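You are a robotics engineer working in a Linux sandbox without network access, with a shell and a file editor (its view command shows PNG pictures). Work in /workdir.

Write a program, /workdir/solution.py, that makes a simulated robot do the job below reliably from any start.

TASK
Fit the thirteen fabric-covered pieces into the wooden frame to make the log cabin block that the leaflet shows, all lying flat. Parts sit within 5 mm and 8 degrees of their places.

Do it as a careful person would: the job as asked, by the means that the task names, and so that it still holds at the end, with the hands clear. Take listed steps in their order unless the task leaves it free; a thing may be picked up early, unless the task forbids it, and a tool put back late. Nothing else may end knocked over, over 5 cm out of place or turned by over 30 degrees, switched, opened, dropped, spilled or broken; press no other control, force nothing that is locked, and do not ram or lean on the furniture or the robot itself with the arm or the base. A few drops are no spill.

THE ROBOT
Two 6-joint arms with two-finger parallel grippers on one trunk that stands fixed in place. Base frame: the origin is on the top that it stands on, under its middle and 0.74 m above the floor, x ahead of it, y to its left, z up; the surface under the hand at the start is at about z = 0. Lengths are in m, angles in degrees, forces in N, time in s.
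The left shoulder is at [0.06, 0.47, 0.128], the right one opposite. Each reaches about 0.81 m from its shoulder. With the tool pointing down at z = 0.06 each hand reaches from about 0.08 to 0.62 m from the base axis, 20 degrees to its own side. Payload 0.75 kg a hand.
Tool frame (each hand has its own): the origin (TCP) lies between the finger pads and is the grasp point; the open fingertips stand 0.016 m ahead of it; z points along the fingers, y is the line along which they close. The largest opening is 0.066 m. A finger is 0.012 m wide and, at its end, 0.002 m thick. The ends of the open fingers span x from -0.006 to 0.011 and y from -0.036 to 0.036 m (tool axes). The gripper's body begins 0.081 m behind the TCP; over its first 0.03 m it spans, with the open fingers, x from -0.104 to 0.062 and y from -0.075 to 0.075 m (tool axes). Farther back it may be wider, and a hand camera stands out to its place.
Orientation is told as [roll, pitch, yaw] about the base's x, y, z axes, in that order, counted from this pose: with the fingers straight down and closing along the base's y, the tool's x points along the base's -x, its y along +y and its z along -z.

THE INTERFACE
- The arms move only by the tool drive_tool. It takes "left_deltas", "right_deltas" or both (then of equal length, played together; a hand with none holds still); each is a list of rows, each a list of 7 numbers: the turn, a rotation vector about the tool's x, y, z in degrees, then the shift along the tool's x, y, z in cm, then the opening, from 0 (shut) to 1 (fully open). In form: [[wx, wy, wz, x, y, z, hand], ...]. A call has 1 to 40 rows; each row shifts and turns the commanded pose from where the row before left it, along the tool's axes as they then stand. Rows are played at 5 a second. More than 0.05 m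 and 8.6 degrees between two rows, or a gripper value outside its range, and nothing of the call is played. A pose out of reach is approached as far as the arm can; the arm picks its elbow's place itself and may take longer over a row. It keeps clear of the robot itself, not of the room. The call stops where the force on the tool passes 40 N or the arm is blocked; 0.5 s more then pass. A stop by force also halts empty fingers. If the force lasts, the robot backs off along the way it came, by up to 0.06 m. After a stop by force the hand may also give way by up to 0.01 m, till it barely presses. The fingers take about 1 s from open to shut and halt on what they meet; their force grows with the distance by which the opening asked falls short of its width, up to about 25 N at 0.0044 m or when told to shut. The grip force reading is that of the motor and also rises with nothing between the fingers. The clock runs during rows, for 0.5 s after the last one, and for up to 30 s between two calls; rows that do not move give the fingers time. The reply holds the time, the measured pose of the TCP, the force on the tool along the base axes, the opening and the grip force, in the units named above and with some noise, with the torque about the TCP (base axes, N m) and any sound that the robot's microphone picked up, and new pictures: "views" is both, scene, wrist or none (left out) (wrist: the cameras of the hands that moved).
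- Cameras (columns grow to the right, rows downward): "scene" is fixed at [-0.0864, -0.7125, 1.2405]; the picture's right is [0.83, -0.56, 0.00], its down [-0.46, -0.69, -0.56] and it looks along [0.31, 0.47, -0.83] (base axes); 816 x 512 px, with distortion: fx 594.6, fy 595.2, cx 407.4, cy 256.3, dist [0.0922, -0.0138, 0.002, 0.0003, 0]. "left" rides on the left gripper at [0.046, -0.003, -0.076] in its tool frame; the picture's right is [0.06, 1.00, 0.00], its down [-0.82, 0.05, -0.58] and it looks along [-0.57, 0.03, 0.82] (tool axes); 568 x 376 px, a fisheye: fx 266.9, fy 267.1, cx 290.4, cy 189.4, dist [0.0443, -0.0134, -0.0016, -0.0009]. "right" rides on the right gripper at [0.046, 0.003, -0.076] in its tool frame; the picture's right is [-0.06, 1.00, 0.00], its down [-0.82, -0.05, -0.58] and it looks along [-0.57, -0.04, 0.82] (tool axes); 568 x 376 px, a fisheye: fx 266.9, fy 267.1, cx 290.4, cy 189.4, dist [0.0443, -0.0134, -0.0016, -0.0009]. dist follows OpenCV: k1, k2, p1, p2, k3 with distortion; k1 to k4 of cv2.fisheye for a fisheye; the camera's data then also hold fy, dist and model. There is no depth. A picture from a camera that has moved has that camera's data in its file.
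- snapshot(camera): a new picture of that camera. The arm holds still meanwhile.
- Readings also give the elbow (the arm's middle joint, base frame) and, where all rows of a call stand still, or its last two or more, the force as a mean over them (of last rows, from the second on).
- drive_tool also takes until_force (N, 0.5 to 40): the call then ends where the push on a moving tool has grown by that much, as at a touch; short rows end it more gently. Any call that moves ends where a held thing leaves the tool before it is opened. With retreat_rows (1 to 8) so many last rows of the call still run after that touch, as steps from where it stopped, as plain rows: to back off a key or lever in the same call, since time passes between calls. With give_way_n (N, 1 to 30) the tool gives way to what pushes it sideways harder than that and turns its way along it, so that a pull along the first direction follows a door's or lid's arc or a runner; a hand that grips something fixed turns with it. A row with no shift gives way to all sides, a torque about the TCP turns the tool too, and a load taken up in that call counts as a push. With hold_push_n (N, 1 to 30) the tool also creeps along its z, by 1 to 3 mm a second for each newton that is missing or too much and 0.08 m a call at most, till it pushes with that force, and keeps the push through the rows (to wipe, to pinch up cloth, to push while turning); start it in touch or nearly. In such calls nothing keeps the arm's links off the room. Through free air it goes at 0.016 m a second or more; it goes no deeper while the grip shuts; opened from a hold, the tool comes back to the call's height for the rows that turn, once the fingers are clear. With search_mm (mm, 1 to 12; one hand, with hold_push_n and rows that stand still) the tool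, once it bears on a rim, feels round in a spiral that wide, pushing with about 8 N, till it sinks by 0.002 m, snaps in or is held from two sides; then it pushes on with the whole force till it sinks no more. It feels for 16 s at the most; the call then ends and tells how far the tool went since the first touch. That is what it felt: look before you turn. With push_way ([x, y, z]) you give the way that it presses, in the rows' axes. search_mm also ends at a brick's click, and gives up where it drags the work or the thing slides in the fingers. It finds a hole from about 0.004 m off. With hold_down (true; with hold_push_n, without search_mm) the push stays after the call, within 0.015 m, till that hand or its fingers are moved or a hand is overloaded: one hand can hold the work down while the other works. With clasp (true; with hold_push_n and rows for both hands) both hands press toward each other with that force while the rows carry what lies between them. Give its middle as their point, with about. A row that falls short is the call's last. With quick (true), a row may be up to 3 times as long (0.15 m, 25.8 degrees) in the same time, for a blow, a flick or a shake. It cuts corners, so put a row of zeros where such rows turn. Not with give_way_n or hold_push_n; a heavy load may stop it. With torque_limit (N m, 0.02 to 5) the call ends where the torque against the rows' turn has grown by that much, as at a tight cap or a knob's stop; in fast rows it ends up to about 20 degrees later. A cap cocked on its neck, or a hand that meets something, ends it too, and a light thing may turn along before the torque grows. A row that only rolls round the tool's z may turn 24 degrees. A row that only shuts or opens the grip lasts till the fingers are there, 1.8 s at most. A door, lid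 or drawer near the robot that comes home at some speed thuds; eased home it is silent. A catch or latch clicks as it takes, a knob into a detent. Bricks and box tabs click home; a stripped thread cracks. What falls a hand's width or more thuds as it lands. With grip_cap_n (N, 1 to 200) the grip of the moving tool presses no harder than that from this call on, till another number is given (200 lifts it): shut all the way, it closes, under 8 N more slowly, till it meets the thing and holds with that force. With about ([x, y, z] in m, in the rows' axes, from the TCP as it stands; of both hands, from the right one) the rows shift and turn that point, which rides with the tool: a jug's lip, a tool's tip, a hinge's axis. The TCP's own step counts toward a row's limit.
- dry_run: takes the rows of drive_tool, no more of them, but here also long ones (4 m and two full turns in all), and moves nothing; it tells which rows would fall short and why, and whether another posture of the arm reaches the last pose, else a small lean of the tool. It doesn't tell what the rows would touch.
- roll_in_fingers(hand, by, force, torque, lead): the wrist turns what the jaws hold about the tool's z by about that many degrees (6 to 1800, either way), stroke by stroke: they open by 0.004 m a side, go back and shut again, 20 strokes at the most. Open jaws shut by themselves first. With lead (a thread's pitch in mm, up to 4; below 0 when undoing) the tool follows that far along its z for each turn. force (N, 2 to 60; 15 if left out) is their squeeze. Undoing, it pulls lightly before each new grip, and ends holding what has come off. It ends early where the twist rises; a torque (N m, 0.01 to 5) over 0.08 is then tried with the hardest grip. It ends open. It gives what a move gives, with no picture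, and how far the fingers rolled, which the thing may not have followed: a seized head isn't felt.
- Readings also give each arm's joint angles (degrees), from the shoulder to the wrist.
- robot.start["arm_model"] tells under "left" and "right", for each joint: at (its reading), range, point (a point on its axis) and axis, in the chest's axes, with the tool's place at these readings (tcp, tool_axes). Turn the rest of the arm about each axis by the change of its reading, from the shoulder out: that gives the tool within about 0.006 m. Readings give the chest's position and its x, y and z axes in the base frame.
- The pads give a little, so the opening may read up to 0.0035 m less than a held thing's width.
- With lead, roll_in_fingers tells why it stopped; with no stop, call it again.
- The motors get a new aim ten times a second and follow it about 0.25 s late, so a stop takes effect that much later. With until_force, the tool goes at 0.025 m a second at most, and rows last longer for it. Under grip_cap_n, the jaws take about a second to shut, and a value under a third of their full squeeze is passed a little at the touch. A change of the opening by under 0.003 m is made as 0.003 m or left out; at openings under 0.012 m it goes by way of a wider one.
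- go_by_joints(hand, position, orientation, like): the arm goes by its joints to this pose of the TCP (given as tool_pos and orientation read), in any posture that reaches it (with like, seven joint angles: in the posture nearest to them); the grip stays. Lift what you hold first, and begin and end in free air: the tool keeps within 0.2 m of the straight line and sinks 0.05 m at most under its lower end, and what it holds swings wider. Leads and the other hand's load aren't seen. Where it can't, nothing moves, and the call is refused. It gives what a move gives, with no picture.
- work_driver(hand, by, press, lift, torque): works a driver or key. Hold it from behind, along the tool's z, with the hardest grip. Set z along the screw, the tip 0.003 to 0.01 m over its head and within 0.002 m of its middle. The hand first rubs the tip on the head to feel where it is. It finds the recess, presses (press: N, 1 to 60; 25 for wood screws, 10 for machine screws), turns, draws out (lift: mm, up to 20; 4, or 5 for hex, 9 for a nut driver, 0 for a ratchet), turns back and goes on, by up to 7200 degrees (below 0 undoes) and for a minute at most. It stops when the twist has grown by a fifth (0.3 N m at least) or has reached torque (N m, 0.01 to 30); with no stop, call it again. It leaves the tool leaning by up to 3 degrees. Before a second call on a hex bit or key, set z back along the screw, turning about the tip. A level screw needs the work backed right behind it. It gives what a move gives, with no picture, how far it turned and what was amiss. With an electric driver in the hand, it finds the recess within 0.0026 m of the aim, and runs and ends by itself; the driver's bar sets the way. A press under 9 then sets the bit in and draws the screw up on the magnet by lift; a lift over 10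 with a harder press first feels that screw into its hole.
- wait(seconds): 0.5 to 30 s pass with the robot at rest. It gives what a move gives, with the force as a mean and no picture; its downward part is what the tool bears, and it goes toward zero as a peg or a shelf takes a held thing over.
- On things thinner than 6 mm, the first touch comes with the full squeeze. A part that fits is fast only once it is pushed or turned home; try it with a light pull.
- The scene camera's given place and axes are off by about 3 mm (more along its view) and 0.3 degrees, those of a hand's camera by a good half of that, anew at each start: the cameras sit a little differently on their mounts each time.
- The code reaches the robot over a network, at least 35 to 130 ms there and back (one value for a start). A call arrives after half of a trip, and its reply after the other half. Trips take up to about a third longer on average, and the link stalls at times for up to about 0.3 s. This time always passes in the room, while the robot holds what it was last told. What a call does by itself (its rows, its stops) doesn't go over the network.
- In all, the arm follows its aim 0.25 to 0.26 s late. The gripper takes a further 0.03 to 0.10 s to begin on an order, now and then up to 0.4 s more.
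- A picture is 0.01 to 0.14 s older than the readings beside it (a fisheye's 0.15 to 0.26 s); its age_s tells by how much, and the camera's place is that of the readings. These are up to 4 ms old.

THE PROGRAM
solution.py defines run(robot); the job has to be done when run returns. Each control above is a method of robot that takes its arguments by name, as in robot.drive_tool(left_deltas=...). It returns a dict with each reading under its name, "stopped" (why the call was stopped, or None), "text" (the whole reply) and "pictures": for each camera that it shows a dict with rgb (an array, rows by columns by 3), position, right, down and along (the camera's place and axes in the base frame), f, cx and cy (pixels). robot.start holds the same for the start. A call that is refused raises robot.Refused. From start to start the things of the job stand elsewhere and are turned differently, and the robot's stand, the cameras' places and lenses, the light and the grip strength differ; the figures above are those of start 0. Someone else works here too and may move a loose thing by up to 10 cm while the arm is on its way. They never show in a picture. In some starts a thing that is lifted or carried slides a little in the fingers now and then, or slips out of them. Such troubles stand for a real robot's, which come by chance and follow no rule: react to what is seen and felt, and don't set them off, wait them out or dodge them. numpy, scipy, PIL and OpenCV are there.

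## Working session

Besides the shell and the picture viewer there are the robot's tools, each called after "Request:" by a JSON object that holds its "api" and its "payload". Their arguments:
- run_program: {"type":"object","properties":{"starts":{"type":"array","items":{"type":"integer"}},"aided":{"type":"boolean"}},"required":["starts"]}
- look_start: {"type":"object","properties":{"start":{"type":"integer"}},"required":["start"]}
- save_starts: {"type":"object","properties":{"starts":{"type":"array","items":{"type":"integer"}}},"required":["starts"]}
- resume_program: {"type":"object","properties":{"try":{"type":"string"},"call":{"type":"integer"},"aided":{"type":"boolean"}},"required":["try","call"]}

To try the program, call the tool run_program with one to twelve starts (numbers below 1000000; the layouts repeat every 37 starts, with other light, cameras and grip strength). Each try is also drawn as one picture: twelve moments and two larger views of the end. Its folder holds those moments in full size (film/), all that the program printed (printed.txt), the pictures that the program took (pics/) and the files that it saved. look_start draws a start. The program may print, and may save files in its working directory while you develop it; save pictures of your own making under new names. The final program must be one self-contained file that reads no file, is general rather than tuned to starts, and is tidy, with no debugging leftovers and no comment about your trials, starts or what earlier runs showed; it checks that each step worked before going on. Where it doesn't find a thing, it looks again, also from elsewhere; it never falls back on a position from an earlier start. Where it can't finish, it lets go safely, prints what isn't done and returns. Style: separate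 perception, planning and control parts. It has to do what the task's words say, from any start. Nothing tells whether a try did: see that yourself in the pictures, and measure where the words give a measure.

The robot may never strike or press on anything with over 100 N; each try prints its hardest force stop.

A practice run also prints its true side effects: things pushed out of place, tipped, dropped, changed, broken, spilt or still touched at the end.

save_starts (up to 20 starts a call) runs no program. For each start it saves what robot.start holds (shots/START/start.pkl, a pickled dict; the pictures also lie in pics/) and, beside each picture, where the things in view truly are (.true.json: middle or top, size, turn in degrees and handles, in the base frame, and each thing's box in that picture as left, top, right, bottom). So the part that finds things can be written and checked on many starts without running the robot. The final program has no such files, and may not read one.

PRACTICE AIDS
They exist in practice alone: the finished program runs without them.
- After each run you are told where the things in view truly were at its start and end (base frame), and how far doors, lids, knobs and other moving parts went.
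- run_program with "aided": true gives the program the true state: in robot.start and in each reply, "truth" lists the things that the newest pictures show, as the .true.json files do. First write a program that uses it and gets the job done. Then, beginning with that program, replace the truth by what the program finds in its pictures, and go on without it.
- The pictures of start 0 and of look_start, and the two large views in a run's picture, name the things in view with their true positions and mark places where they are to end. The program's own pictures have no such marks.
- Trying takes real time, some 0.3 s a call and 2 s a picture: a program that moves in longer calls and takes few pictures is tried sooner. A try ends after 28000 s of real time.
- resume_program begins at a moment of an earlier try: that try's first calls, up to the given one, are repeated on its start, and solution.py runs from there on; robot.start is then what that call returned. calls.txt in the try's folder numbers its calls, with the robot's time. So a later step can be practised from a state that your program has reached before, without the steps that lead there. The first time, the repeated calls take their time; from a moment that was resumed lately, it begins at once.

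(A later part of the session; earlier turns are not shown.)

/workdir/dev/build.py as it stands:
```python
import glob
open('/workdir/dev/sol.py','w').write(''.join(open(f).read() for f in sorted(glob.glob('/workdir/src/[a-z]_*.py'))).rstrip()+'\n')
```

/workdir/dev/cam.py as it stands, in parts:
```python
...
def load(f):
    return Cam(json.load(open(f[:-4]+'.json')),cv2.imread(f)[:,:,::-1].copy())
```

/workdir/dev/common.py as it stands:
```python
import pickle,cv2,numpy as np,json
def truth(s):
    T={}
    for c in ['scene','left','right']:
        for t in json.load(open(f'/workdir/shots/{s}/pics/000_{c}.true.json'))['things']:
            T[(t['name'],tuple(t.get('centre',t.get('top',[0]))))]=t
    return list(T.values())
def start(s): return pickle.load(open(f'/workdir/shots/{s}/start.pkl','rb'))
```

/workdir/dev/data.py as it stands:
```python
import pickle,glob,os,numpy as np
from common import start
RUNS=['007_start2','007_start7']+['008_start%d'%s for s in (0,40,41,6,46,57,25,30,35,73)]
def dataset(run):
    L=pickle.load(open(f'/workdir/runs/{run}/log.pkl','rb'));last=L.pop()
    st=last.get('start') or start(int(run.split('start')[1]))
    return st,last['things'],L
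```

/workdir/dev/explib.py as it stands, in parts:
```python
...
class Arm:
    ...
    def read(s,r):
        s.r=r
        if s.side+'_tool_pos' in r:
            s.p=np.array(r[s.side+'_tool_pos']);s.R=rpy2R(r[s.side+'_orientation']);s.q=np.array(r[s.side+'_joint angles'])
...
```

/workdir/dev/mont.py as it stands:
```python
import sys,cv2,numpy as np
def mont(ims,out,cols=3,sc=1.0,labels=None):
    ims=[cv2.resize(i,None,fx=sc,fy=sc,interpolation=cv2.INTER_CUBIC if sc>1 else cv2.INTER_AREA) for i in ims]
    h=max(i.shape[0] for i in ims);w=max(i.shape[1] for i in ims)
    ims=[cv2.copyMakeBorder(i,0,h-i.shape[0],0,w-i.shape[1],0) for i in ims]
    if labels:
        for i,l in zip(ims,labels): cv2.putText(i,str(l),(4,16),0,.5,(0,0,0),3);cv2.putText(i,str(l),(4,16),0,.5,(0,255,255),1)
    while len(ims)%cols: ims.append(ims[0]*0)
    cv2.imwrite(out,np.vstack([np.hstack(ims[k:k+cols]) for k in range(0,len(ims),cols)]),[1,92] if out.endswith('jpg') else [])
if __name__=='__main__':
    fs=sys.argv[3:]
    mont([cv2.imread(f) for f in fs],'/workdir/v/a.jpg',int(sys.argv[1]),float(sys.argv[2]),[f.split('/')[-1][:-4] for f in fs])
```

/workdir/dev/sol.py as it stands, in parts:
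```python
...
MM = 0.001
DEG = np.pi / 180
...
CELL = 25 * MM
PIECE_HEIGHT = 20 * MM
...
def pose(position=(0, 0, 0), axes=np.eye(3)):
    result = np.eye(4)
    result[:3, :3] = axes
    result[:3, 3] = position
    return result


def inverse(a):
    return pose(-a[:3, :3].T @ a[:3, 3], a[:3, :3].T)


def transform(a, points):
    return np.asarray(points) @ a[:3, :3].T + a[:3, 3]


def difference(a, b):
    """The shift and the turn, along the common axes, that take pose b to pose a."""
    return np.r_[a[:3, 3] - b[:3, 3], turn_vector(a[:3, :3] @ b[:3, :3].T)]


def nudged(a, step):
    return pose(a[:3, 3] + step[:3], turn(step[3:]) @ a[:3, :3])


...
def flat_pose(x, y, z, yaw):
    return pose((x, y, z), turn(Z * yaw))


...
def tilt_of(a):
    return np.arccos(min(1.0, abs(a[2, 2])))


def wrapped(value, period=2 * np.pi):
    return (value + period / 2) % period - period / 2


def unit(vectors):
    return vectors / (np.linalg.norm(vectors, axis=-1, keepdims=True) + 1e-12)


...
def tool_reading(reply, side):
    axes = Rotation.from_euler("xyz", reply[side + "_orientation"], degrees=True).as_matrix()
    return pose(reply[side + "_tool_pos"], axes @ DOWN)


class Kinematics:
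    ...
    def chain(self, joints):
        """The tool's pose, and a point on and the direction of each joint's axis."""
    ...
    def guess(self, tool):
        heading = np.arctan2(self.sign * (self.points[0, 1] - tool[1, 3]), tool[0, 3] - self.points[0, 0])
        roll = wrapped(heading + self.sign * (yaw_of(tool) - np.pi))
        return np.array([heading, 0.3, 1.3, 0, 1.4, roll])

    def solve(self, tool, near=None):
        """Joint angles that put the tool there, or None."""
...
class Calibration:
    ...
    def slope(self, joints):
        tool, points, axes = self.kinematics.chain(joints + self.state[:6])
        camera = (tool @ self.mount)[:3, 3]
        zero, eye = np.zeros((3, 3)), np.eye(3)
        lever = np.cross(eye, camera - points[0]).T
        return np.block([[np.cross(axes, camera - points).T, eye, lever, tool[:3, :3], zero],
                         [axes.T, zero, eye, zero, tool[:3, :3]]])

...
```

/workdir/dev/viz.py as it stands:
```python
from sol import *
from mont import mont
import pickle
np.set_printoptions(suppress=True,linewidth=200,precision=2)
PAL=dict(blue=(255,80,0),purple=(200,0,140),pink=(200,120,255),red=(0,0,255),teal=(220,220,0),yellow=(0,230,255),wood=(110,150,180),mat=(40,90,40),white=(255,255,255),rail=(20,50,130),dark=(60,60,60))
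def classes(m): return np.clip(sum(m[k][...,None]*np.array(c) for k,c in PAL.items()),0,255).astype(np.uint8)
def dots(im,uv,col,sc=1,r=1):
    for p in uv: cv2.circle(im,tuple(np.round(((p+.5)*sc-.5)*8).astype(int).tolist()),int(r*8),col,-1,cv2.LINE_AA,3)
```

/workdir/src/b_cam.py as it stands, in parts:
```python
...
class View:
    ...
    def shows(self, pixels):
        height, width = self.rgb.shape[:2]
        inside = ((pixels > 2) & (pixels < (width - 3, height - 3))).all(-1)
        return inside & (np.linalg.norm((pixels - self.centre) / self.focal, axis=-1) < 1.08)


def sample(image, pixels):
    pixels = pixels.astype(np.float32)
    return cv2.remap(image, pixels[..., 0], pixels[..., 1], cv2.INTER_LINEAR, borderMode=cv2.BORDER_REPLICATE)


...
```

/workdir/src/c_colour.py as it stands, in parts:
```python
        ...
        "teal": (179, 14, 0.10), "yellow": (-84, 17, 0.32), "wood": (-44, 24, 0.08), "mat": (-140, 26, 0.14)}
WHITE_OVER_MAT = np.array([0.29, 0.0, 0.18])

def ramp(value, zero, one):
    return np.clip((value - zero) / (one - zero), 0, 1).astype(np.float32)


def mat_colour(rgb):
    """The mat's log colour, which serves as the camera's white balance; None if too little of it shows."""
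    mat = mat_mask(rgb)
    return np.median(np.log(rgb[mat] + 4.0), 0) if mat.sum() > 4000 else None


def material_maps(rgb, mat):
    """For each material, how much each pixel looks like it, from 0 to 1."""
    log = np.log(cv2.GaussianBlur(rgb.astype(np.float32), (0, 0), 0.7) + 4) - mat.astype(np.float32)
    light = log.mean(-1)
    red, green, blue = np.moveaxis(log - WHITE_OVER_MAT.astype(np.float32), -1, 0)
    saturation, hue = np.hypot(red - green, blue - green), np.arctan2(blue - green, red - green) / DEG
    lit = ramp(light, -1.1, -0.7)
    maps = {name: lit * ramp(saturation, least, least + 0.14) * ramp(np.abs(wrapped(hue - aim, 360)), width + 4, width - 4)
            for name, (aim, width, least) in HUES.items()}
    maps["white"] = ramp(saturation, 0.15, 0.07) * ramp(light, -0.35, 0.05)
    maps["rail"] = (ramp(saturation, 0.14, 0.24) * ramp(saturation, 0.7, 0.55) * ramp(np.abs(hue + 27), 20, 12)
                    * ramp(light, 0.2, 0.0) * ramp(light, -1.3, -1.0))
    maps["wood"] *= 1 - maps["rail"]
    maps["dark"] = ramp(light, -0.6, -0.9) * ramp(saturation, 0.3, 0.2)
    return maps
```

View /workdir/v/a.jpg

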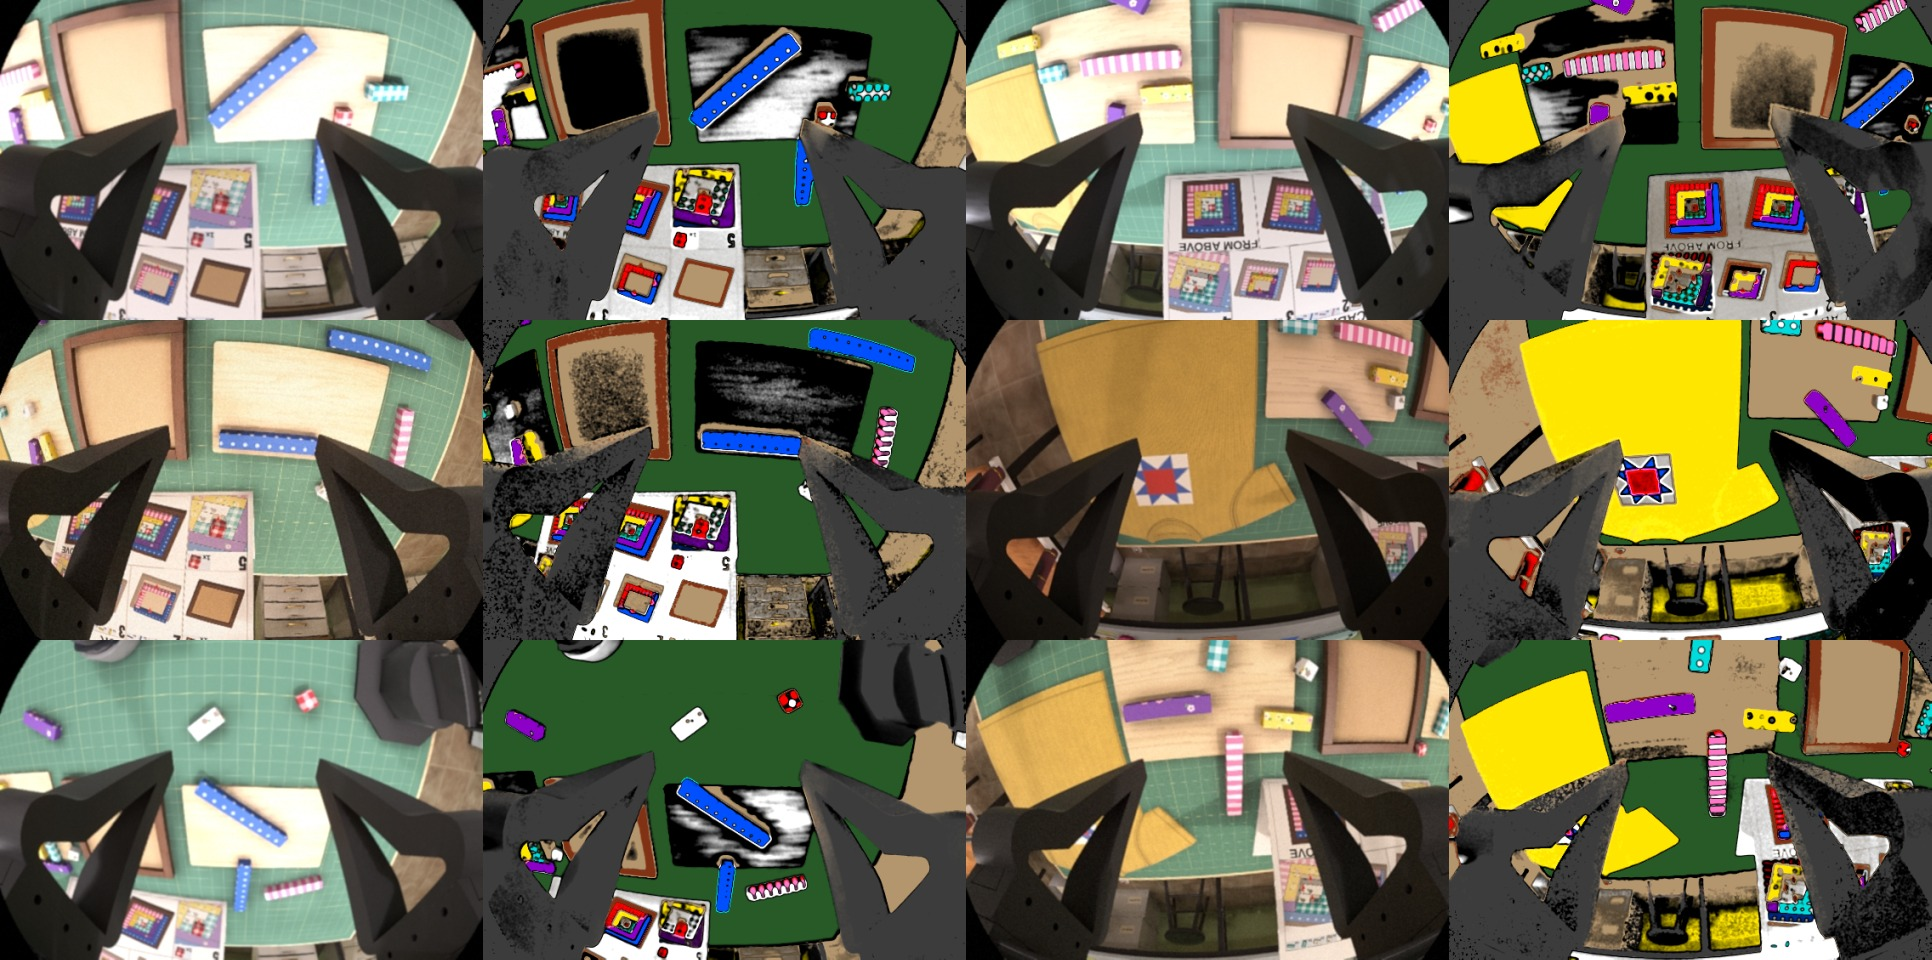

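```bash
cd /workdir/src; python3 - <<'E'
s=open('c_colour.py').read()
s=s.replace('''    maps["dark"] = ramp(light, -0.6, -0.9) * ramp(saturation, 0.3, 0.2)
    return maps
''','''    coloured = np.max([maps[name] for name in FABRICS + ("mat", "rail")], 0)
    maps["dark"] = cv2.blur(ramp(light, -0.4, -0.7) * (1 - coloured), (3, 3))
    return maps


@dataclass
class Box:
    pose: np.ndarray
    size: np.ndarray
    material: str

    def edge_points(self, spacing):
        """Points along the twelve edges, and the edges' directions."""
        points, ways = [], []
        for axis in range(3):
            length = self.size[axis] - 5 * MM
            steps = np.linspace(-length / 2, length / 2, max(2, round(length / spacing) + 1))
            for signs in itertools.product((-0.5, 0.5), repeat=2):
                middle = np.insert(signs, axis, 0) * self.size
                points.append(middle + np.outer(steps, np.eye(3)[axis]))
                ways.append(np.tile(np.eye(3)[axis], (len(steps), 1)))
        return transform(self.pose, np.vstack(points)), np.vstack(ways) @ self.pose[:3, :3].T

    def distance_along(self, origin, rays):
        """How far each ray goes before it enters the box; infinite if it misses."""
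        origin, rays = transform(inverse(self.pose), origin), rays @ self.pose[:3, :3] + 1e-12
        first, second = (-self.size / 2 - origin) / rays, (self.size / 2 - origin) / rays
        enter, leave = np.minimum(first, second).max(-1), np.maximum(first, second).min(-1)
        return np.where((enter < leave) & (enter > 0), enter, np.inf)

    def placed(self, parent):
        return Box(parent @ self.pose, self.size, self.material)


def cast(view, pixels, boxes):
    """The material first met behind each pixel ("" for none), and its distance."""
    rays = view.rays(pixels)
    distances = [np.full(len(pixels), 9.0)] + [box.distance_along(view.pose[:3, 3], rays) for box in boxes]
    return np.array([""] + [box.material for box in boxes])[np.argmin(distances, 0)], np.min(distances, 0)


class Outline:
    """The borders between materials that a group of boxes would show in a view."""

    def __init__(self, view, boxes, where, others, spacing):
        self.view, self.where = view, where
        boxes = [box.placed(where) for box in boxes]
        points, ways = (np.vstack(part) for part in zip(*(box.edge_points(spacing) for box in boxes)))
        pixels = view.project(points)
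        normals = unit(view.project(points + ways * MM) - pixels)[:, ::-1] * (1, -1)
        scene = boxes + list(others)
        clear = cast(view, pixels, scene)[1] > np.linalg.norm(points - view.pose[:3, 3], axis=1) - 1.5 * MM
        sides = np.array([[cast(view, pixels + normals * sign * reach, scene)[0] for reach in (0.3, 3)] for sign in (-1, 1)])
        keep = (clear & view.shows(pixels) & (sides[0, 0] != sides[1, 0]) & (sides[:, 0] == sides[:, 1]).all(0))
        self.points, self.pixels, self.normals, self.sides = points[keep], pixels[keep], normals[keep], sides[:, 0, keep]
        moves = [transform(nudged(where, step) @ inverse(where), self.points) for step in np.eye(6) * 1e-5]
        self.slope = np.array([((view.project(move) - self.pixels) * self.normals).sum(1) for move in moves]).T / 1e-5

    def across(self, offsets):
        return self.pixels[:, None] + self.normals[:, None] * offsets[:, None]

    def step_profile(self, reach, width):
        """For each point and whole-pixel offset, how well the materials change there as they should."""
        pixels = self.across(np.arange(-reach - width + 0.5, reach + width))
        maps, before = self.view.materials, np.zeros(pixels.shape[:2], np.float32)
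        for names, sign in zip(self.sides, (1, -1)):
            for name in set(names) - {""}:
                look = sample(maps[name], pixels[names == name])
                if name in PATTERN_WHITE:
                    look = np.maximum(look, PATTERN_WHITE[name] * sample(maps["white"], pixels[names == name]))
                before[names == name] += sign * look
        total = np.pad(np.cumsum(before, 1), ((0, 0), (1, 0)))
        return np.clip((2 * total[:, width:-width] - total[:, :-2 * width] - total[:, 2 * width:]) / width, -0.5, 1)

    def sharp_offsets(self):
        """Where near each point the colour changes fastest, and how clearly."""
        offsets = np.arange(-3, 3.1, 0.5)
        colours = sample(self.view.smooth, self.across(offsets))
        change = colours[:, -3:].mean(1) - colours[:, :3].mean(1)
        rate = np.einsum("nkc,nc->nk", colours[:, 2:] - colours[:, :-2], unit(change))
        rate = np.maximum(rate - 0.5 * rate.max(1, keepdims=True), 0) + 1e-6
        return rate @ offsets[1:-1] / rate.sum(1), ramp(np.linalg.norm(change, axis=1), 10, 40)

    def hidden(self):
        """Which points lie behind the black fingers."""
        dark = sample(self.view.materials["dark"], self.across(np.array([-3.0, 3.0]))).T > 0.5
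        return (dark & (self.sides != "")).any(0)


@dataclass
class Fit:
    pose: np.ndarray
    covariance: np.ndarray
    quality: float
    points: int


def search_outline(outline, spread, offset, rng):
    """The step that best lays the outline on the picture's borders, by the cross-entropy method."""
    reach, prior = 24, np.linalg.inv(spread)
    profile, index = outline.step_profile(reach, 4), np.arange(len(outline.points))
    mean, scatter = offset, spread * 1.5
    for _ in range(7):
        steps = mean + rng.standard_normal((1200, 6)) @ np.linalg.cholesky(scatter).T
        column = np.clip(np.rint(steps @ outline.slope.T) + reach, 0, 2 * reach).astype(int)
        score = 40 * profile[index, column].mean(1) - 0.5 * (((steps - offset) @ prior) * (steps - offset)).sum(1)
        best = steps[np.argsort(-score)[:40]]
        mean, scatter = best.mean(0), 1.3 * np.cov(best.T) + 1e-3 * spread
    return mean


def fit_boxes(view, boxes, guess, spread, others=(), spacing=3 * MM):
    """Fits the pose of a rigid group of boxes. spread: the guess's deviations along its own axes."""
    own_axes = np.kron(np.eye(2), guess[:3, :3])
    spread = own_axes @ np.diag(np.square(spread)) @ own_axes.T
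    prior, rng, where = np.linalg.inv(spread), np.random.default_rng(0), guess
    for stage in range(6):
        outline = Outline(view, boxes, where, others, spacing)
        if len(outline.points) < 10:
            return Fit(guess, spread, 0.0, 0)
        if stage < 2:
            where = nudged(where, search_outline(outline, spread, difference(guess, where), rng))
            continue
        match = outline.step_profile(1, 3).max(1)
        offsets, clarity = outline.sharp_offsets()
        shown = ~outline.hidden()
        weight = clarity * shown * ramp(match, 0.1, 0.5) / (1 + (offsets / (2.0 if stage == 2 else 0.7)) ** 2)
        weighted = outline.slope.T * weight
        covariance = np.linalg.inv(weighted @ outline.slope + prior)
        where = nudged(where, covariance @ (weighted @ offsets + prior @ difference(guess, where)))
    good = (match > 0.3) & (np.abs(offsets) < 1) & shown
    return Fit(where, covariance, good.sum() / max(shown.sum(), 10), int(good.sum()))
''').replace('WHITE_OVER_MAT = np','''FABRICS = ("blue", "pink", "purple", "yellow", "teal", "white", "red")
PATTERN_WHITE = {"pink": 0.6, "teal": 0.6, "red": 0.6}
WHITE_OVER_MAT = np''')
open('c_colour.py','w').write(s)
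s=open('b_cam.py').read()
s=s.replace('''np.uint8)

    def project''','''np.uint8)
        self.smooth = cv2.GaussianBlur(self.rgb.astype(np.float32), (0, 0), 0.7)
        self.materials = None

    def project''',1)
open('b_cam.py','w').write(s)
E
cd ../dev; python3 build.py; python3 t1.py >/dev/null; cat >> viz.py <<'E'
def draw(view,boxes,where,others=(),sc=2,im=None,col=(0,255,0)):
    if im is None: im=cv2.resize(view.rgb[...,::-1],None,fx=sc,fy=sc,interpolation=cv2.INTER_CUBIC)
    o=Outline(view,boxes,where,others,3*MM);dots(im,o.pixels,col,sc,1);return im
def crop(im,uv,r):
    im=cv2.copyMakeBorder(im,r,r,r,r,0);u,v=np.clip(np.round(uv).astype(int),0,[im.shape[1]-2*r,im.shape[0]-2*r]);return im[v:v+2*r,u:u+2*r].copy()
E
cat > t4.py <<'E'
from viz import *
import time,sys
D=pickle.load(open('/workdir/v/views.pkl','rb'));ims=[];lab=[];rng=np.random.default_rng(1);R=[]
CAND={7:['blue'],6:['blue','pink'],5:['pink','purple'],4:['purple','yellow'],3:['yellow','teal'],2:['teal','white'],1:['white','red']}
SH=float(sys.argv[1])*MM
for run,(T,V) in D.items():
    for e in V:
        if e['tag'][0]!='hover': continue
        t=e['tag'][1];v=e['view'];v.materials=material_maps(v.rgb,mat_colour(v.rgb));n=round(t['size'][0]/CELL)
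        off=np.median([(x['tool']-x['read'])[:3,3] for x in V if x['side']==e['side']],0)*[1,1,0]
        g=flat_pose(*(np.array(t['centre'][:2])+off[:2]),.0135,t['yaw']*DEG+rng.normal()*3*DEG)
        F=[];t0=time.time()
        for m in CAND[n]:
            b=[Box(np.eye(4),np.array([n*CELL-SH,CELL-SH,PIECE_HEIGHT]),m)]
            sp=np.r_[5*MM,5*MM,3*MM,np.array([4,min(6,14/n),5])*DEG]
            F.append((fit_boxes(v,b,g,sp),b))
        f,b=max(F,key=lambda x:x[0].quality-(.3 if x[1][0].material=='white' else 0))
        a=Rotation.from_matrix(f.pose[:3,:3]).as_euler('xyz',degrees=True)
        R.append([n,f.quality,f.pose[2,3]*1000-t['centre'][2]*1000,a[0],a[1],wrapped(a[2]-t['yaw'],360),t['tilt'],*(f.pose[:2,3]-g[:2,3])*1000])
        if f.quality<.75 or abs(R[-1][2])>2 or t['tilt']>8:
            ims.append(crop(draw(v,b,f.pose),v.project(f.pose[:3,3])*2,120));lab.append('%s q%.2f z%.1f r%d p%d t%d'%(run[9:],*R[-1][1:5],t['tilt']))
R=np.array(R);print(time.time()-t0,len(ims))
for n in range(1,8):
    k=(R[:,0]==n)&(R[:,6]==0);print(n,k.sum(),R[k,1:6].mean(0),R[k,1:6].std(0))
mont(ims[:32],'/workdir/v/a.jpg',8,1,lab)
E
python3 t4.py 0.6
```

```text
0.04194521903991699 76
1 19 [ 0.72 -1.14  1.95  1.29  0.02] [0.15 2.64 4.67 3.92 0.73]
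2 23 [ 0.87 -2.4  -0.37  0.42  0.03] [0.08 2.22 1.37 2.82 0.32]
3 19 [ 0.85 -2.33  0.27 -0.62  0.05] [0.07 0.74 1.12 1.53 0.27]
4 9 [ 0.9  -0.81  0.19  0.04 -0.06] [0.09 0.97 0.99 1.79 0.21]
5 22 [ 0.89 -1.18  0.23  0.07  0.12] [0.08 1.3  1.81 1.48 0.25]
6 19 [ 0.87 -1.69  0.06 -0.25 -0.14] [0.11 1.21 1.48 1.19 0.26]
7 10 [ 0.95 -1.22  0.23 -0.03  0.09] [0.04 0.61 1.07 0.71 0.26]
```

View /workdir/v/a.jpg

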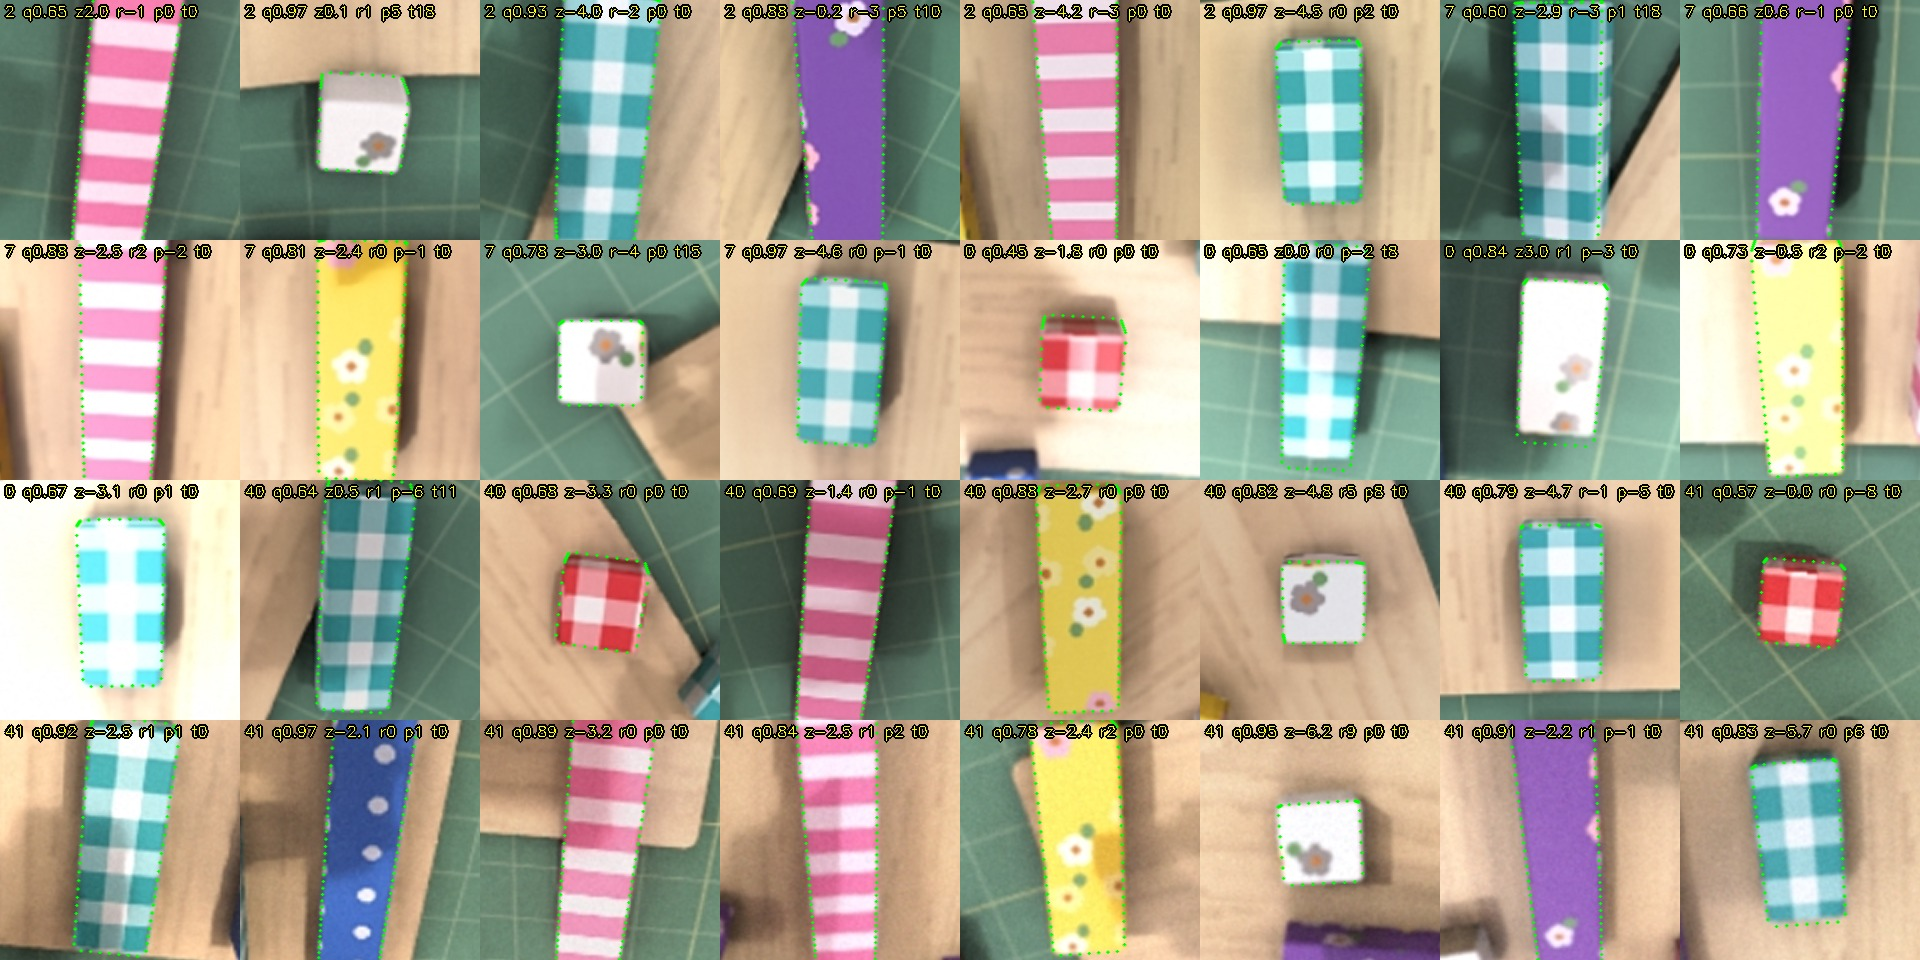

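```bash
cd /workdir/src; python3 - <<'E'
s=open('c_colour.py').read()
i=s.index('    def distance_along')
s=s[:i]+'''    def entry(self, origin, rays):
        """How far each ray goes before it enters the box (infinite if it misses), and the axis of that face."""
        origin, rays = transform(inverse(self.pose), origin), rays @ self.pose[:3, :3] + 1e-12
        first, second = (-self.size / 2 - origin) / rays, (self.size / 2 - origin) / rays
        near, leave = np.minimum(first, second), np.maximum(first, second).min(-1)
        enter = near.max(-1)
        return np.where((enter < leave) & (enter > 0), enter, np.inf), near.argmax(-1)

    def placed(self, parent):
        return Box(parent @ self.pose, self.size, self.material)


def cast(view, pixels, boxes):
    """The material first met behind each pixel ("" for none), how far its face points up, and its distance."""
    rays = view.rays(pixels)
    material, upward, distance = np.full(len(rays), "", "U8"), np.zeros(len(rays)), np.full(len(rays), 9.0)
    for box in boxes:
        reach, face = box.entry(view.pose[:3, 3], rays)
        nearer = reach < distance
        material[nearer], upward[nearer], distance[nearer] = box.material, np.abs(box.pose[2, face[nearer]]), reach[nearer]
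    return material, upward > 0.7, distance


class Outline:
    """The borders between materials, and the creases, that a group of boxes would show in a view."""

    def __init__(self, view, boxes, where, others, spacing):
        self.view = view
        boxes = [box.placed(where) for box in boxes]
        points, ways = (np.vstack(part) for part in zip(*(box.edge_points(spacing) for box in boxes)))
        pixels = view.project(points)
        normals = unit(view.project(points + ways * MM) - pixels)[:, ::-1] * (1, -1)
        probes = pixels + np.array([0, -0.5, 0.5, -3.5, 3.5])[:, None, None] * normals
        material, top, distance = (part.reshape(5, -1) for part in cast(view, probes.reshape(-1, 2), [*boxes, *others]))
        seen = view.shows(pixels) & (distance[0] > np.linalg.norm(points - view.pose[:3, 3], axis=1) - MM)
        border = material[1] != material[2]
        keep = seen & (border | (top[1] != top[2])) & (material[1:3] == material[3:]).all(0)
        self.pixels, self.normals, self.sides = pixels[keep], normals[keep], material[1:3, keep]
        self.border = border[keep]
        self.trust = np.where((top[1:3] != top[3:]).any(0), 0.1, np.where(border & (top[1] | top[2]), 1, 0.3))[keep]
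        moves = [transform(nudged(where, step) @ inverse(where), points[keep]) for step in np.eye(6) * 1e-5]
        self.slope = np.array([((view.project(move) - self.pixels) * self.normals).sum(1) for move in moves]).T / 1e-5

    def across(self, offsets):
        return self.pixels[:, None] + self.normals[:, None] * offsets[:, None]

    def step_profile(self, reach, width):
        """For each point and whole-pixel offset, how well the materials change there as they should."""
        pixels = self.across(np.arange(-reach - width + 0.5, reach + width))
        maps, before = self.view.materials, np.zeros(pixels.shape[:2], np.float32)
        for names, sign in zip(self.sides, (1, -1)):
            for name in set(names) - {""}:
                look = sample(maps[name], pixels[names == name])
                if name in PATTERN_WHITE:
                    look = np.maximum(look, PATTERN_WHITE[name] * sample(maps["white"], pixels[names == name]))
                before[names == name] += sign * look
        total = np.pad(np.cumsum(before, 1), ((0, 0), (1, 0)))
        return np.clip((2 * total[:, width:-width] - total[:, :-2 * width] - total[:, 2 * width:]) / width, -0.5, 1)

    def measure(self):
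        """For each point: the offset of the sharpest change of colour, its weight, and whether it is seen as foretold."""
        steps = np.arange(-3, 3.1, 0.5)
        colours = sample(self.view.smooth, self.across(steps))
        change = colours[:, -3:].mean(1) - colours[:, :3].mean(1)
        rate = np.einsum("nkc,nc->nk", colours[:, 2:] - colours[:, :-2], unit(change))
        rate = np.maximum(rate - 0.5 * rate.max(1, keepdims=True), 0) + 1e-6
        offsets = rate @ steps[1:-1] / rate.sum(1)
        dark = sample(self.view.materials["dark"], self.across(np.array([-3.0, 3.0]))).T > 0.5
        shown = ~(dark & (self.sides != "")).any(0)
        match = np.where(self.border, ramp(self.step_profile(1, 3).max(1), 0.05, 0.4), 1)
        weight = self.trust * shown * match * ramp(np.linalg.norm(change, axis=1), 10, 40)
        counted = shown & self.border & (self.trust == 1)
        return offsets, weight, np.where(counted, (match > 0.5) & (np.abs(offsets) < 1.2), np.nan)


@dataclass
class Fit:
    pose: np.ndarray
    covariance: np.ndarray
    quality: float
    points: int


def search_outlines(outlines, spread, offset, rng):
    """The step that best lays the outlines on the pictures' borders, by the cross-entropy method."""
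    reach, prior = 24, np.linalg.inv(spread)
    profile = np.vstack([outline.step_profile(reach, 4)[outline.border] for outline in outlines])
    slope = np.vstack([outline.slope[outline.border] for outline in outlines])
    mean, scatter, index = offset, spread * 1.5, np.arange(len(slope))
    for _ in range(7):
        steps = mean + rng.standard_normal((1200, 6)) @ np.linalg.cholesky(scatter).T
        column = np.clip(np.rint(steps @ slope.T) + reach, 0, 2 * reach).astype(int)
        score = 80 * profile[index, column].mean(1) - 0.5 * (((steps - offset) @ prior) * (steps - offset)).sum(1)
        best = steps[np.argsort(-score)[:40]]
        mean, scatter = best.mean(0), 1.3 * np.cov(best.T) + 1e-3 * spread
    return mean


def fit_boxes(views, boxes, guess, spread, others=(), spacing=2.5 * MM):
    """Fits the pose of a rigid group of boxes. spread: the guess's deviations along its own axes."""
    own_axes = np.kron(np.eye(2), guess[:3, :3])
    spread = own_axes @ np.diag(np.square(spread)) @ own_axes.T
    prior, rng, where = np.linalg.inv(spread), np.random.default_rng(0), guess
    for scale in (None, None, 2.0, 1.0, 0.7, 0.7):
        outlines = [Outline(view, boxes, where, others, spacing) for view in views]
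        outlines = [outline for outline in outlines if outline.border.sum() >= 8]
        if not outlines:
            return Fit(guess, spread, 0.0, 0)
        if scale is None:
            where = nudged(where, search_outlines(outlines, spread, difference(guess, where), rng))
            continue
        offsets, weight, agrees = (np.concatenate(part) for part in zip(*(outline.measure() for outline in outlines)))
        slope = np.vstack([outline.slope for outline in outlines])
        weighted = slope.T * 2 * weight / (1 + (offsets / scale) ** 2)
        covariance = np.linalg.inv(weighted @ slope + prior)
        where = nudged(where, covariance @ (weighted @ offsets + prior @ difference(guess, where)))
    return Fit(where, covariance, np.nansum(agrees) / max(np.isfinite(agrees).sum(), 10), int(np.nansum(agrees)))


'''
open('c_colour.py','w').write(s)
E
cd ../dev; python3 build.py; cat > t4.py <<'E'
from viz import *
import time,sys
D=pickle.load(open('/workdir/v/views.pkl','rb'));ims=[];lab=[];rng=np.random.default_rng(1);R=[]
CAND={7:['blue'],6:['blue','pink'],5:['pink','purple'],4:['purple','yellow'],3:['yellow','teal'],2:['teal','white'],1:['white','red']}
SH=float(sys.argv[1])*MM;two=int(sys.argv[2])
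for run in list(D):
    T,V=D.pop(run)
    for e in V: v=e['view'];v.materials=material_maps(v.rgb,mat_colour(v.rgb))
    for e in V:
        if e['tag'][0]!='hover': continue
        t=e['tag'][1];v=e['view'];n=round(t['size'][0]/CELL)
        off=np.median([(x['tool']-x['read'])[:3,3] for x in V if x['side']==e['side']],0)*[1,1,0]
        g=flat_pose(*(np.array(t['centre'][:2])+off[:2]),.0135,t['yaw']*DEG+rng.normal()*3*DEG)
        vs=[v]
        if two:
            c=[x['view'] for x in V if x['side']==e['side'] and x['tag'][0]=='hover' and x is not e]
            c=[(np.linalg.norm(w.pose[:3,3]-g[:3,3]),w) for w in c if w.shows(w.project(g[:3,3])) and sample(w.materials['dark'],w.project(g[:3,3])[None,None])<.3 and .04<abs((w.pose[:3,3]-g[:3,3])@g[:3,1])<.15]
            c=[x for x in c if x[0]<.22]
            if not c: continue
            vs.append(min(c,key=lambda x:x[0])[1])
        F=[];t0=time.time()
        for m in CAND[n]:
            b=[Box(np.eye(4),np.array([n*CELL-SH,CELL-SH,PIECE_HEIGHT]),m)]
            sp=np.r_[5*MM,5*MM,3*MM,np.array([7,min(8,16/n),5])*DEG]
            F.append((fit_boxes(vs,b,g,sp),b))
        f,b=max(F,key=lambda x:x[0].quality-(.3 if x[1][0].material=='white' else 0))
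        a=Rotation.from_matrix(f.pose[:3,:3]).as_euler('xyz',degrees=True)
        R.append([n,f.quality,f.pose[2,3]*1000-t['centre'][2]*1000,a[0],a[1],wrapped(a[2]-t['yaw'],360),t['tilt'],*(f.pose[:2,3]-g[:2,3])*1000])
        if f.quality<.7 or abs(R[-1][2])>2 or abs(t['tilt']-tilt_of(f.pose)/DEG)>5:
            for w in vs: ims.append(crop(draw(w,b,f.pose),w.project(f.pose[:3,3])*2,120));lab.append('%s q%.2f z%.1f r%d p%d t%d'%(run[9:],*R[-1][1:5],t['tilt']))
R=np.array(R);print(time.time()-t0,len(ims))
for n in range(1,8):
    k=(R[:,0]==n)&(R[:,6]==0);print(n,k.sum(),R[k,1:6].mean(0),R[k,1:6].std(0))
print(R[R[:,6]>5][:,[0,2,3,4,6]].T.round(0))
mont(ims[:24],'/workdir/v/a.jpg',8,1,lab)
E
python3 t4.py 1.0 0; python3 t4.py 1.0 1
```

```text
0.03370785713195801 47
1 19 [ 0.9  -0.37  2.56  0.61  0.02] [0.08 2.39 5.53 5.36 1.09]
2 23 [ 0.96  0.5   0.68 -0.87  0.01] [0.06 1.92 1.95 1.82 0.35]
3 19 [ 0.93 -0.11  1.09 -0.5   0.04] [0.06 1.01 2.85 1.92 0.25]
4 9 [ 0.97  1.35 -0.53  0.17 -0.04] [0.02 0.68 3.   1.2  0.21]
5 22 [ 0.93  0.74 -0.51  0.36  0.14] [0.09 0.97 1.52 1.72 0.21]
6 19 [ 0.93  0.66  0.77 -0.47 -0.14] [0.09 1.06 2.7  1.44 0.26]
7 10 [ 1.    0.73  0.17 -0.23  0.08] [0.   0.43 0.61 0.86 0.27]
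[[  1.   4.   3.   1.   3.   4.   3.   4.   4.   1.   4.   1.   3.   4.]
 [  2.  -2.  -1.   3.   2.   2.   2.   0.   1.   0.   1.   2.  -1.   7.]
 [  1.  -9. -15.  -8.   1.   3.   3.  -3.   1.  -4.  -2.  -9.  -1.   1.]
 [  6.   3.  -1.  -5.  -3.   0.  -8.  -3.  -3.  -9.  -2.  -3.   1.  -2.]
 [ 18.  10.  18.  15.   8.   7.  11.   6.   6.  21.   7.  18.  19.  11.]]
0.05953335762023926 20
1 9 [ 0.91 -0.32  1.31  0.59 -0.13] [0.12 1.01 1.29 2.9  0.43]
2 12 [ 0.96 -0.24  0.46 -0.41  0.09] [0.04 0.45 2.26 1.02 0.33]
3 12 [ 0.86 -0.25  0.5   0.01  0.  ] [0.09 0.37 1.8  0.61 0.23]
4 1 [ 0.93 -0.3   1.02 -0.8   0.04] [0. 0. 0. 0. 0.]
5 16 [ 0.93 -0.41  0.37 -0.03  0.13] [0.07 0.27 2.06 0.2  0.24]
6 7 [ 0.86 -0.35  0.11 -0.4  -0.11] [0.12 0.53 1.3  0.65 0.2 ]
7 5 [ 1.   -0.53  1.29  0.07  0.16] [0.01 0.64 3.72 0.17 0.18]
[[  4.   1.   3.   4.   1.   4.   1.   4.]
 [ -0.  -1.   1.   1.  -1.  -0.   0.  -0.]
 [ -8.  -5.  -2.   5.  -1.  -4. -13.   1.]
 [  4.  -8.  -7.   3. -18.  -5.  -6.   3.]
 [ 10.  15.   8.   7.  21.   7.  18.  11.]]
```

View /workdir/v/a.jpg

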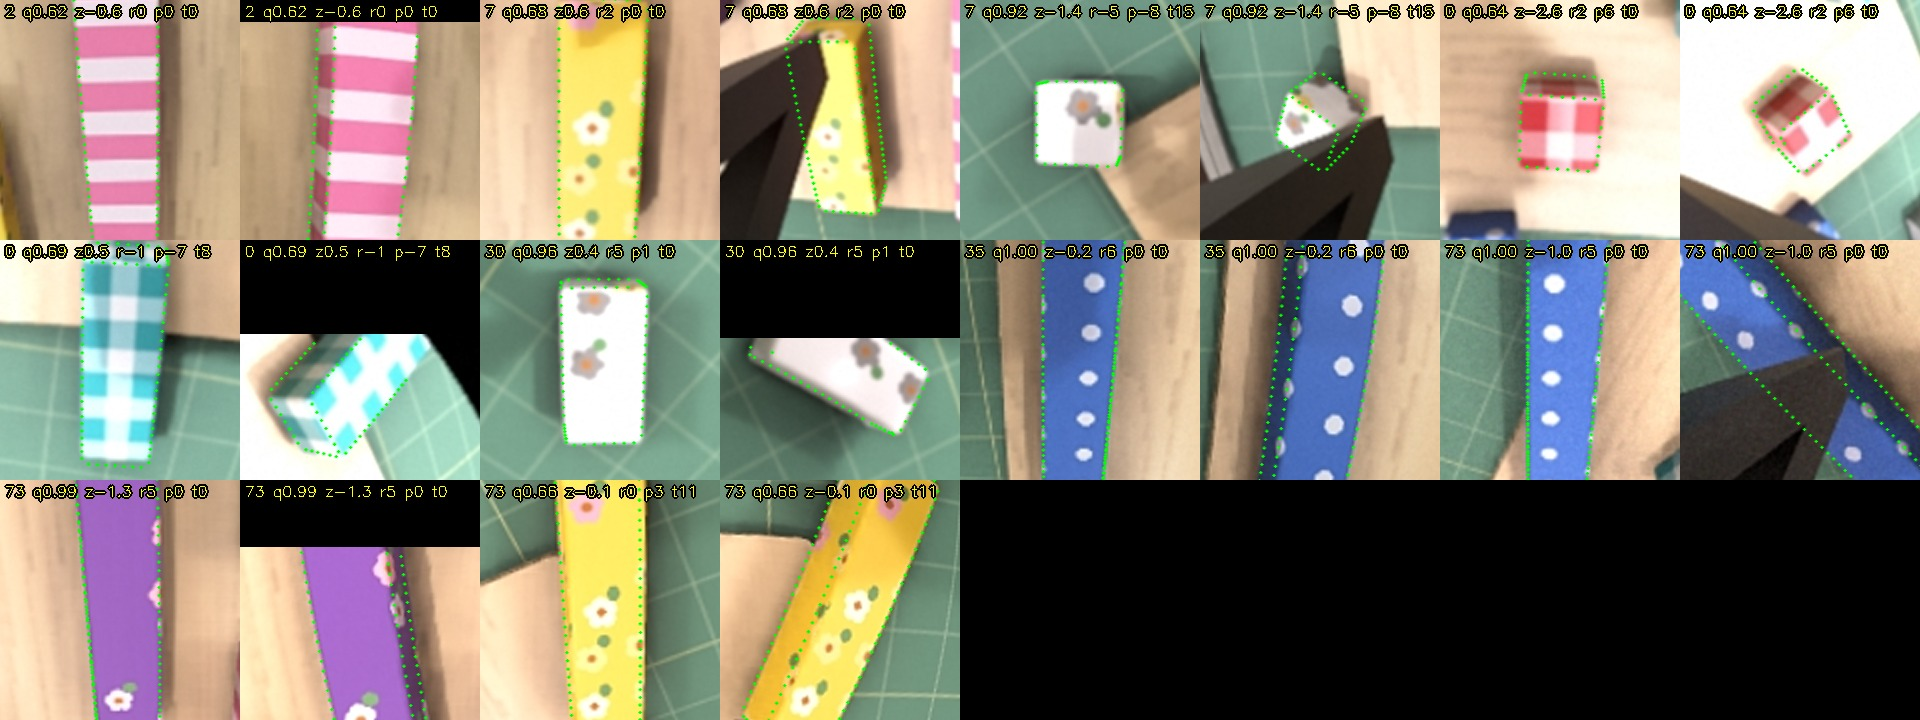

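```bash
cd /workdir/dev; cat > t5.py <<'E'
from data import *; from sol import *
np.set_printoptions(suppress=True,linewidth=200,precision=2)
def load(K,q):
    T,P,A=K.chain(q);m=[(P[2]+P[1])/2,(P[2]+P[4])/2,P[4]+T[:3,2]*.09-T[:3,0]*.01];w=[8,9,8];first=[1,2,5]
    return np.array([sum(A[j]@np.cross(c-P[j],[0,0,ww]) for c,ww,f in zip(m,w,first) if j<=f) for j in range(6)])
G=[]
for run in RUNS[2:]:
    st,T,L=dataset(run)
    for side in('left','right'):
        K=Kinematics(st,side);prev=tool_reading(st,side);R=[]
        for e in L:
            if e['side']!=side: continue
            r=e['r'];q=K.solve(tool_reading(r,side),np.array(r[side+'_joint angles'])[K.JOINTS]*DEG);aim=pose(e['cp'],e['cR']);u=K.solve(aim,q)
            if e['tag'][0]=='hover' or e['tag']=='survey':
                if u is not None and not r['stopped'] and 'short' not in r['text']:
                    d=difference(prev,aim);d*=.02/max(.02,np.linalg.norm(d[:3]));u0=K.solve(nudged(aim,d),u)
                    if u0 is not None: R.append([(u-q)/DEG,(u-u0)/DEG,load(K,q),np.array(r[side+'_joint angles'])[K.JOINTS]-q/DEG])
            prev=aim
        G.append(np.array(R))
print(np.vstack(G)[:,3].std(0))
im=np.full((600,1800,3),255,np.uint8);rng=np.random.default_rng(0)
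for R in G:
    c=tuple(int(x) for x in rng.integers(0,230,3))
    for j in range(6):
        for lag,dq,tau,_ in R[:,:,j]:
            cv2.circle(im,(int(150+300*j+np.clip(dq*40,-140,140)),int(150-lag*80)),2,c,-1)
            if abs(dq)>.3: cv2.circle(im,(int(150+300*j+(tau-[0,5,3.5,0,0,0][j])*[1,50,100,300,300,1000][j]),int(450-lag*80)),3 if dq>0 else 1,c,-1)
for y in (150,450):
    for k in(-1,0,1):cv2.line(im,(0,y+80*k),(1800,y+80*k),(200,200,200))
cv2.imwrite('/workdir/v/a.png',im)
for j in range(6):
    C=[];res=[]
    for R in G:
        lag,dq,tau,_=R[:,:,j].T;k=np.abs(dq)>.3
        if k.sum()<6: continue
        s=np.sign(dq[k]);A=np.c_[s*0+1,s,tau[k]-[0,5,3.5,0,0,0][j]];c=np.linalg.solve(A.T@A+np.eye(3)*.02,A.T@lag[k]);C.append(c);res+=list(lag[k]-A@c)
    print(j,np.mean(C,0),np.std(C,0),np.std(res).round(3),np.percentile(np.vstack(G)[:,2,j],[5,50,95]))
E
python3 t5.py
```

```text
[0.04 0.05 0.07 0.04 0.06 0.05]
0 [0.05 0.09 0.  ] [0.12 0.08 0.  ] 0.308 [0. 0. 0.]
1 [0.69 0.4  0.06] [0.53 0.1  0.06] 0.23 [-7.81 -4.76 -1.75]
2 [0.04 0.44 0.05] [0.8  0.13 0.12] 0.328 [-3.81 -3.56 -3.36]
3 nan nan nan [-0.07  0.03  0.08]
4 [0.11 0.03 0.07] [0.16 0.1  0.96] 0.235 [-0.08 -0.04  0.07]
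5 [ 0.08  0.22 -0.04] [0.2  0.12 0.03] 0.338 [-0. -0.  0.]
numpy/_core/fromnumeric.py:3860: RuntimeWarning: Mean of empty slice.
  return _methods._mean(a, axis=axis, dtype=dtype,
numpy/_core/_methods.py:144: RuntimeWarning: invalid value encountered in scalar divide
  ret = ret.dtype.type(ret / rcount)
numpy/_core/_methods.py:222: RuntimeWarning: Degrees of freedom <= 0 for slice
  ret = _var(a, axis=axis, dtype=dtype, out=out, ddof=ddof,
numpy/_core/_methods.py:180: RuntimeWarning: invalid value encountered in divide
  arrmean = um.true_divide(arrmean, div, out=arrmean,
numpy/_core/_methods.py:214: RuntimeWarning: invalid value encountered in scalar divide
  ret = ret.dtype.type(ret / rcount)
```

View /workdir/v/a.png

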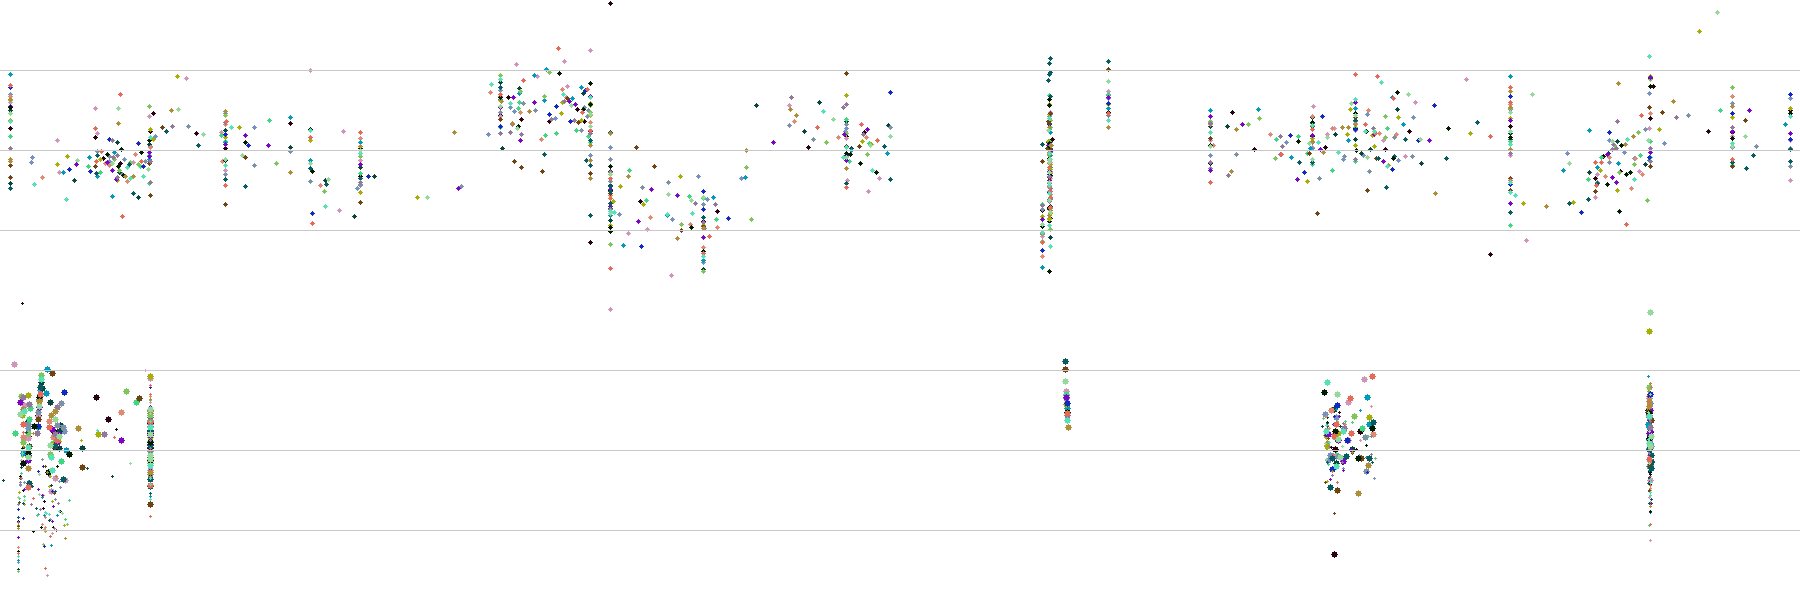

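```bash
cd /workdir/dev; cat > t6.py <<'E'
from viz import *
from common import *
import cam
ims=[]
for s in (3,12,21,26,29,33):
    c=cam.load(f'/workdir/shots/{s}/pics/000_scene.png');t=[t for t in truth(s) if 'leaflet' in t['name']][0]
    T=flat_pose(*t['centre'][:2],0,(t['yaw']+90)*DEG);im=cv2.resize(c.img[...,::-1],None,fx=1.5,fy=1.5)
    for poly,col in [([(-.0965,-.21,0),(-.0965,.21,0),(.0965,.21,0),(.0965,-.21,0)],(0,255,0)),([(-.0965,-.21,0),(-.0965,.21,0),(.04,.21,.265),(.04,-.21,.265)],(0,0,255))]:
        cv2.polylines(im,[(c.project(transform(T,poly))*1.5).astype(np.int32)],True,col,1)
    ims.append(crop(im,c.project(np.array(t['centre']))*1.5,250))
mont(ims,'/workdir/v/a.jpg',3,1)
E
python3 t6.py
```

```text
Traceback (most recent call last):
  File "/workdir/dev/t6.py", line 6, in <module>
    c=cam.load(f'/workdir/shots/{s}/pics/000_scene.png');t=[t for t in truth(s) if 'leaflet' in t['name']][0]
                                                           ~~~~~~~~~~~~~~~~~~~~~~~~~~~~~~~~~~~~~~~~~~~~~~~^^^
IndexError: list index out of range
```

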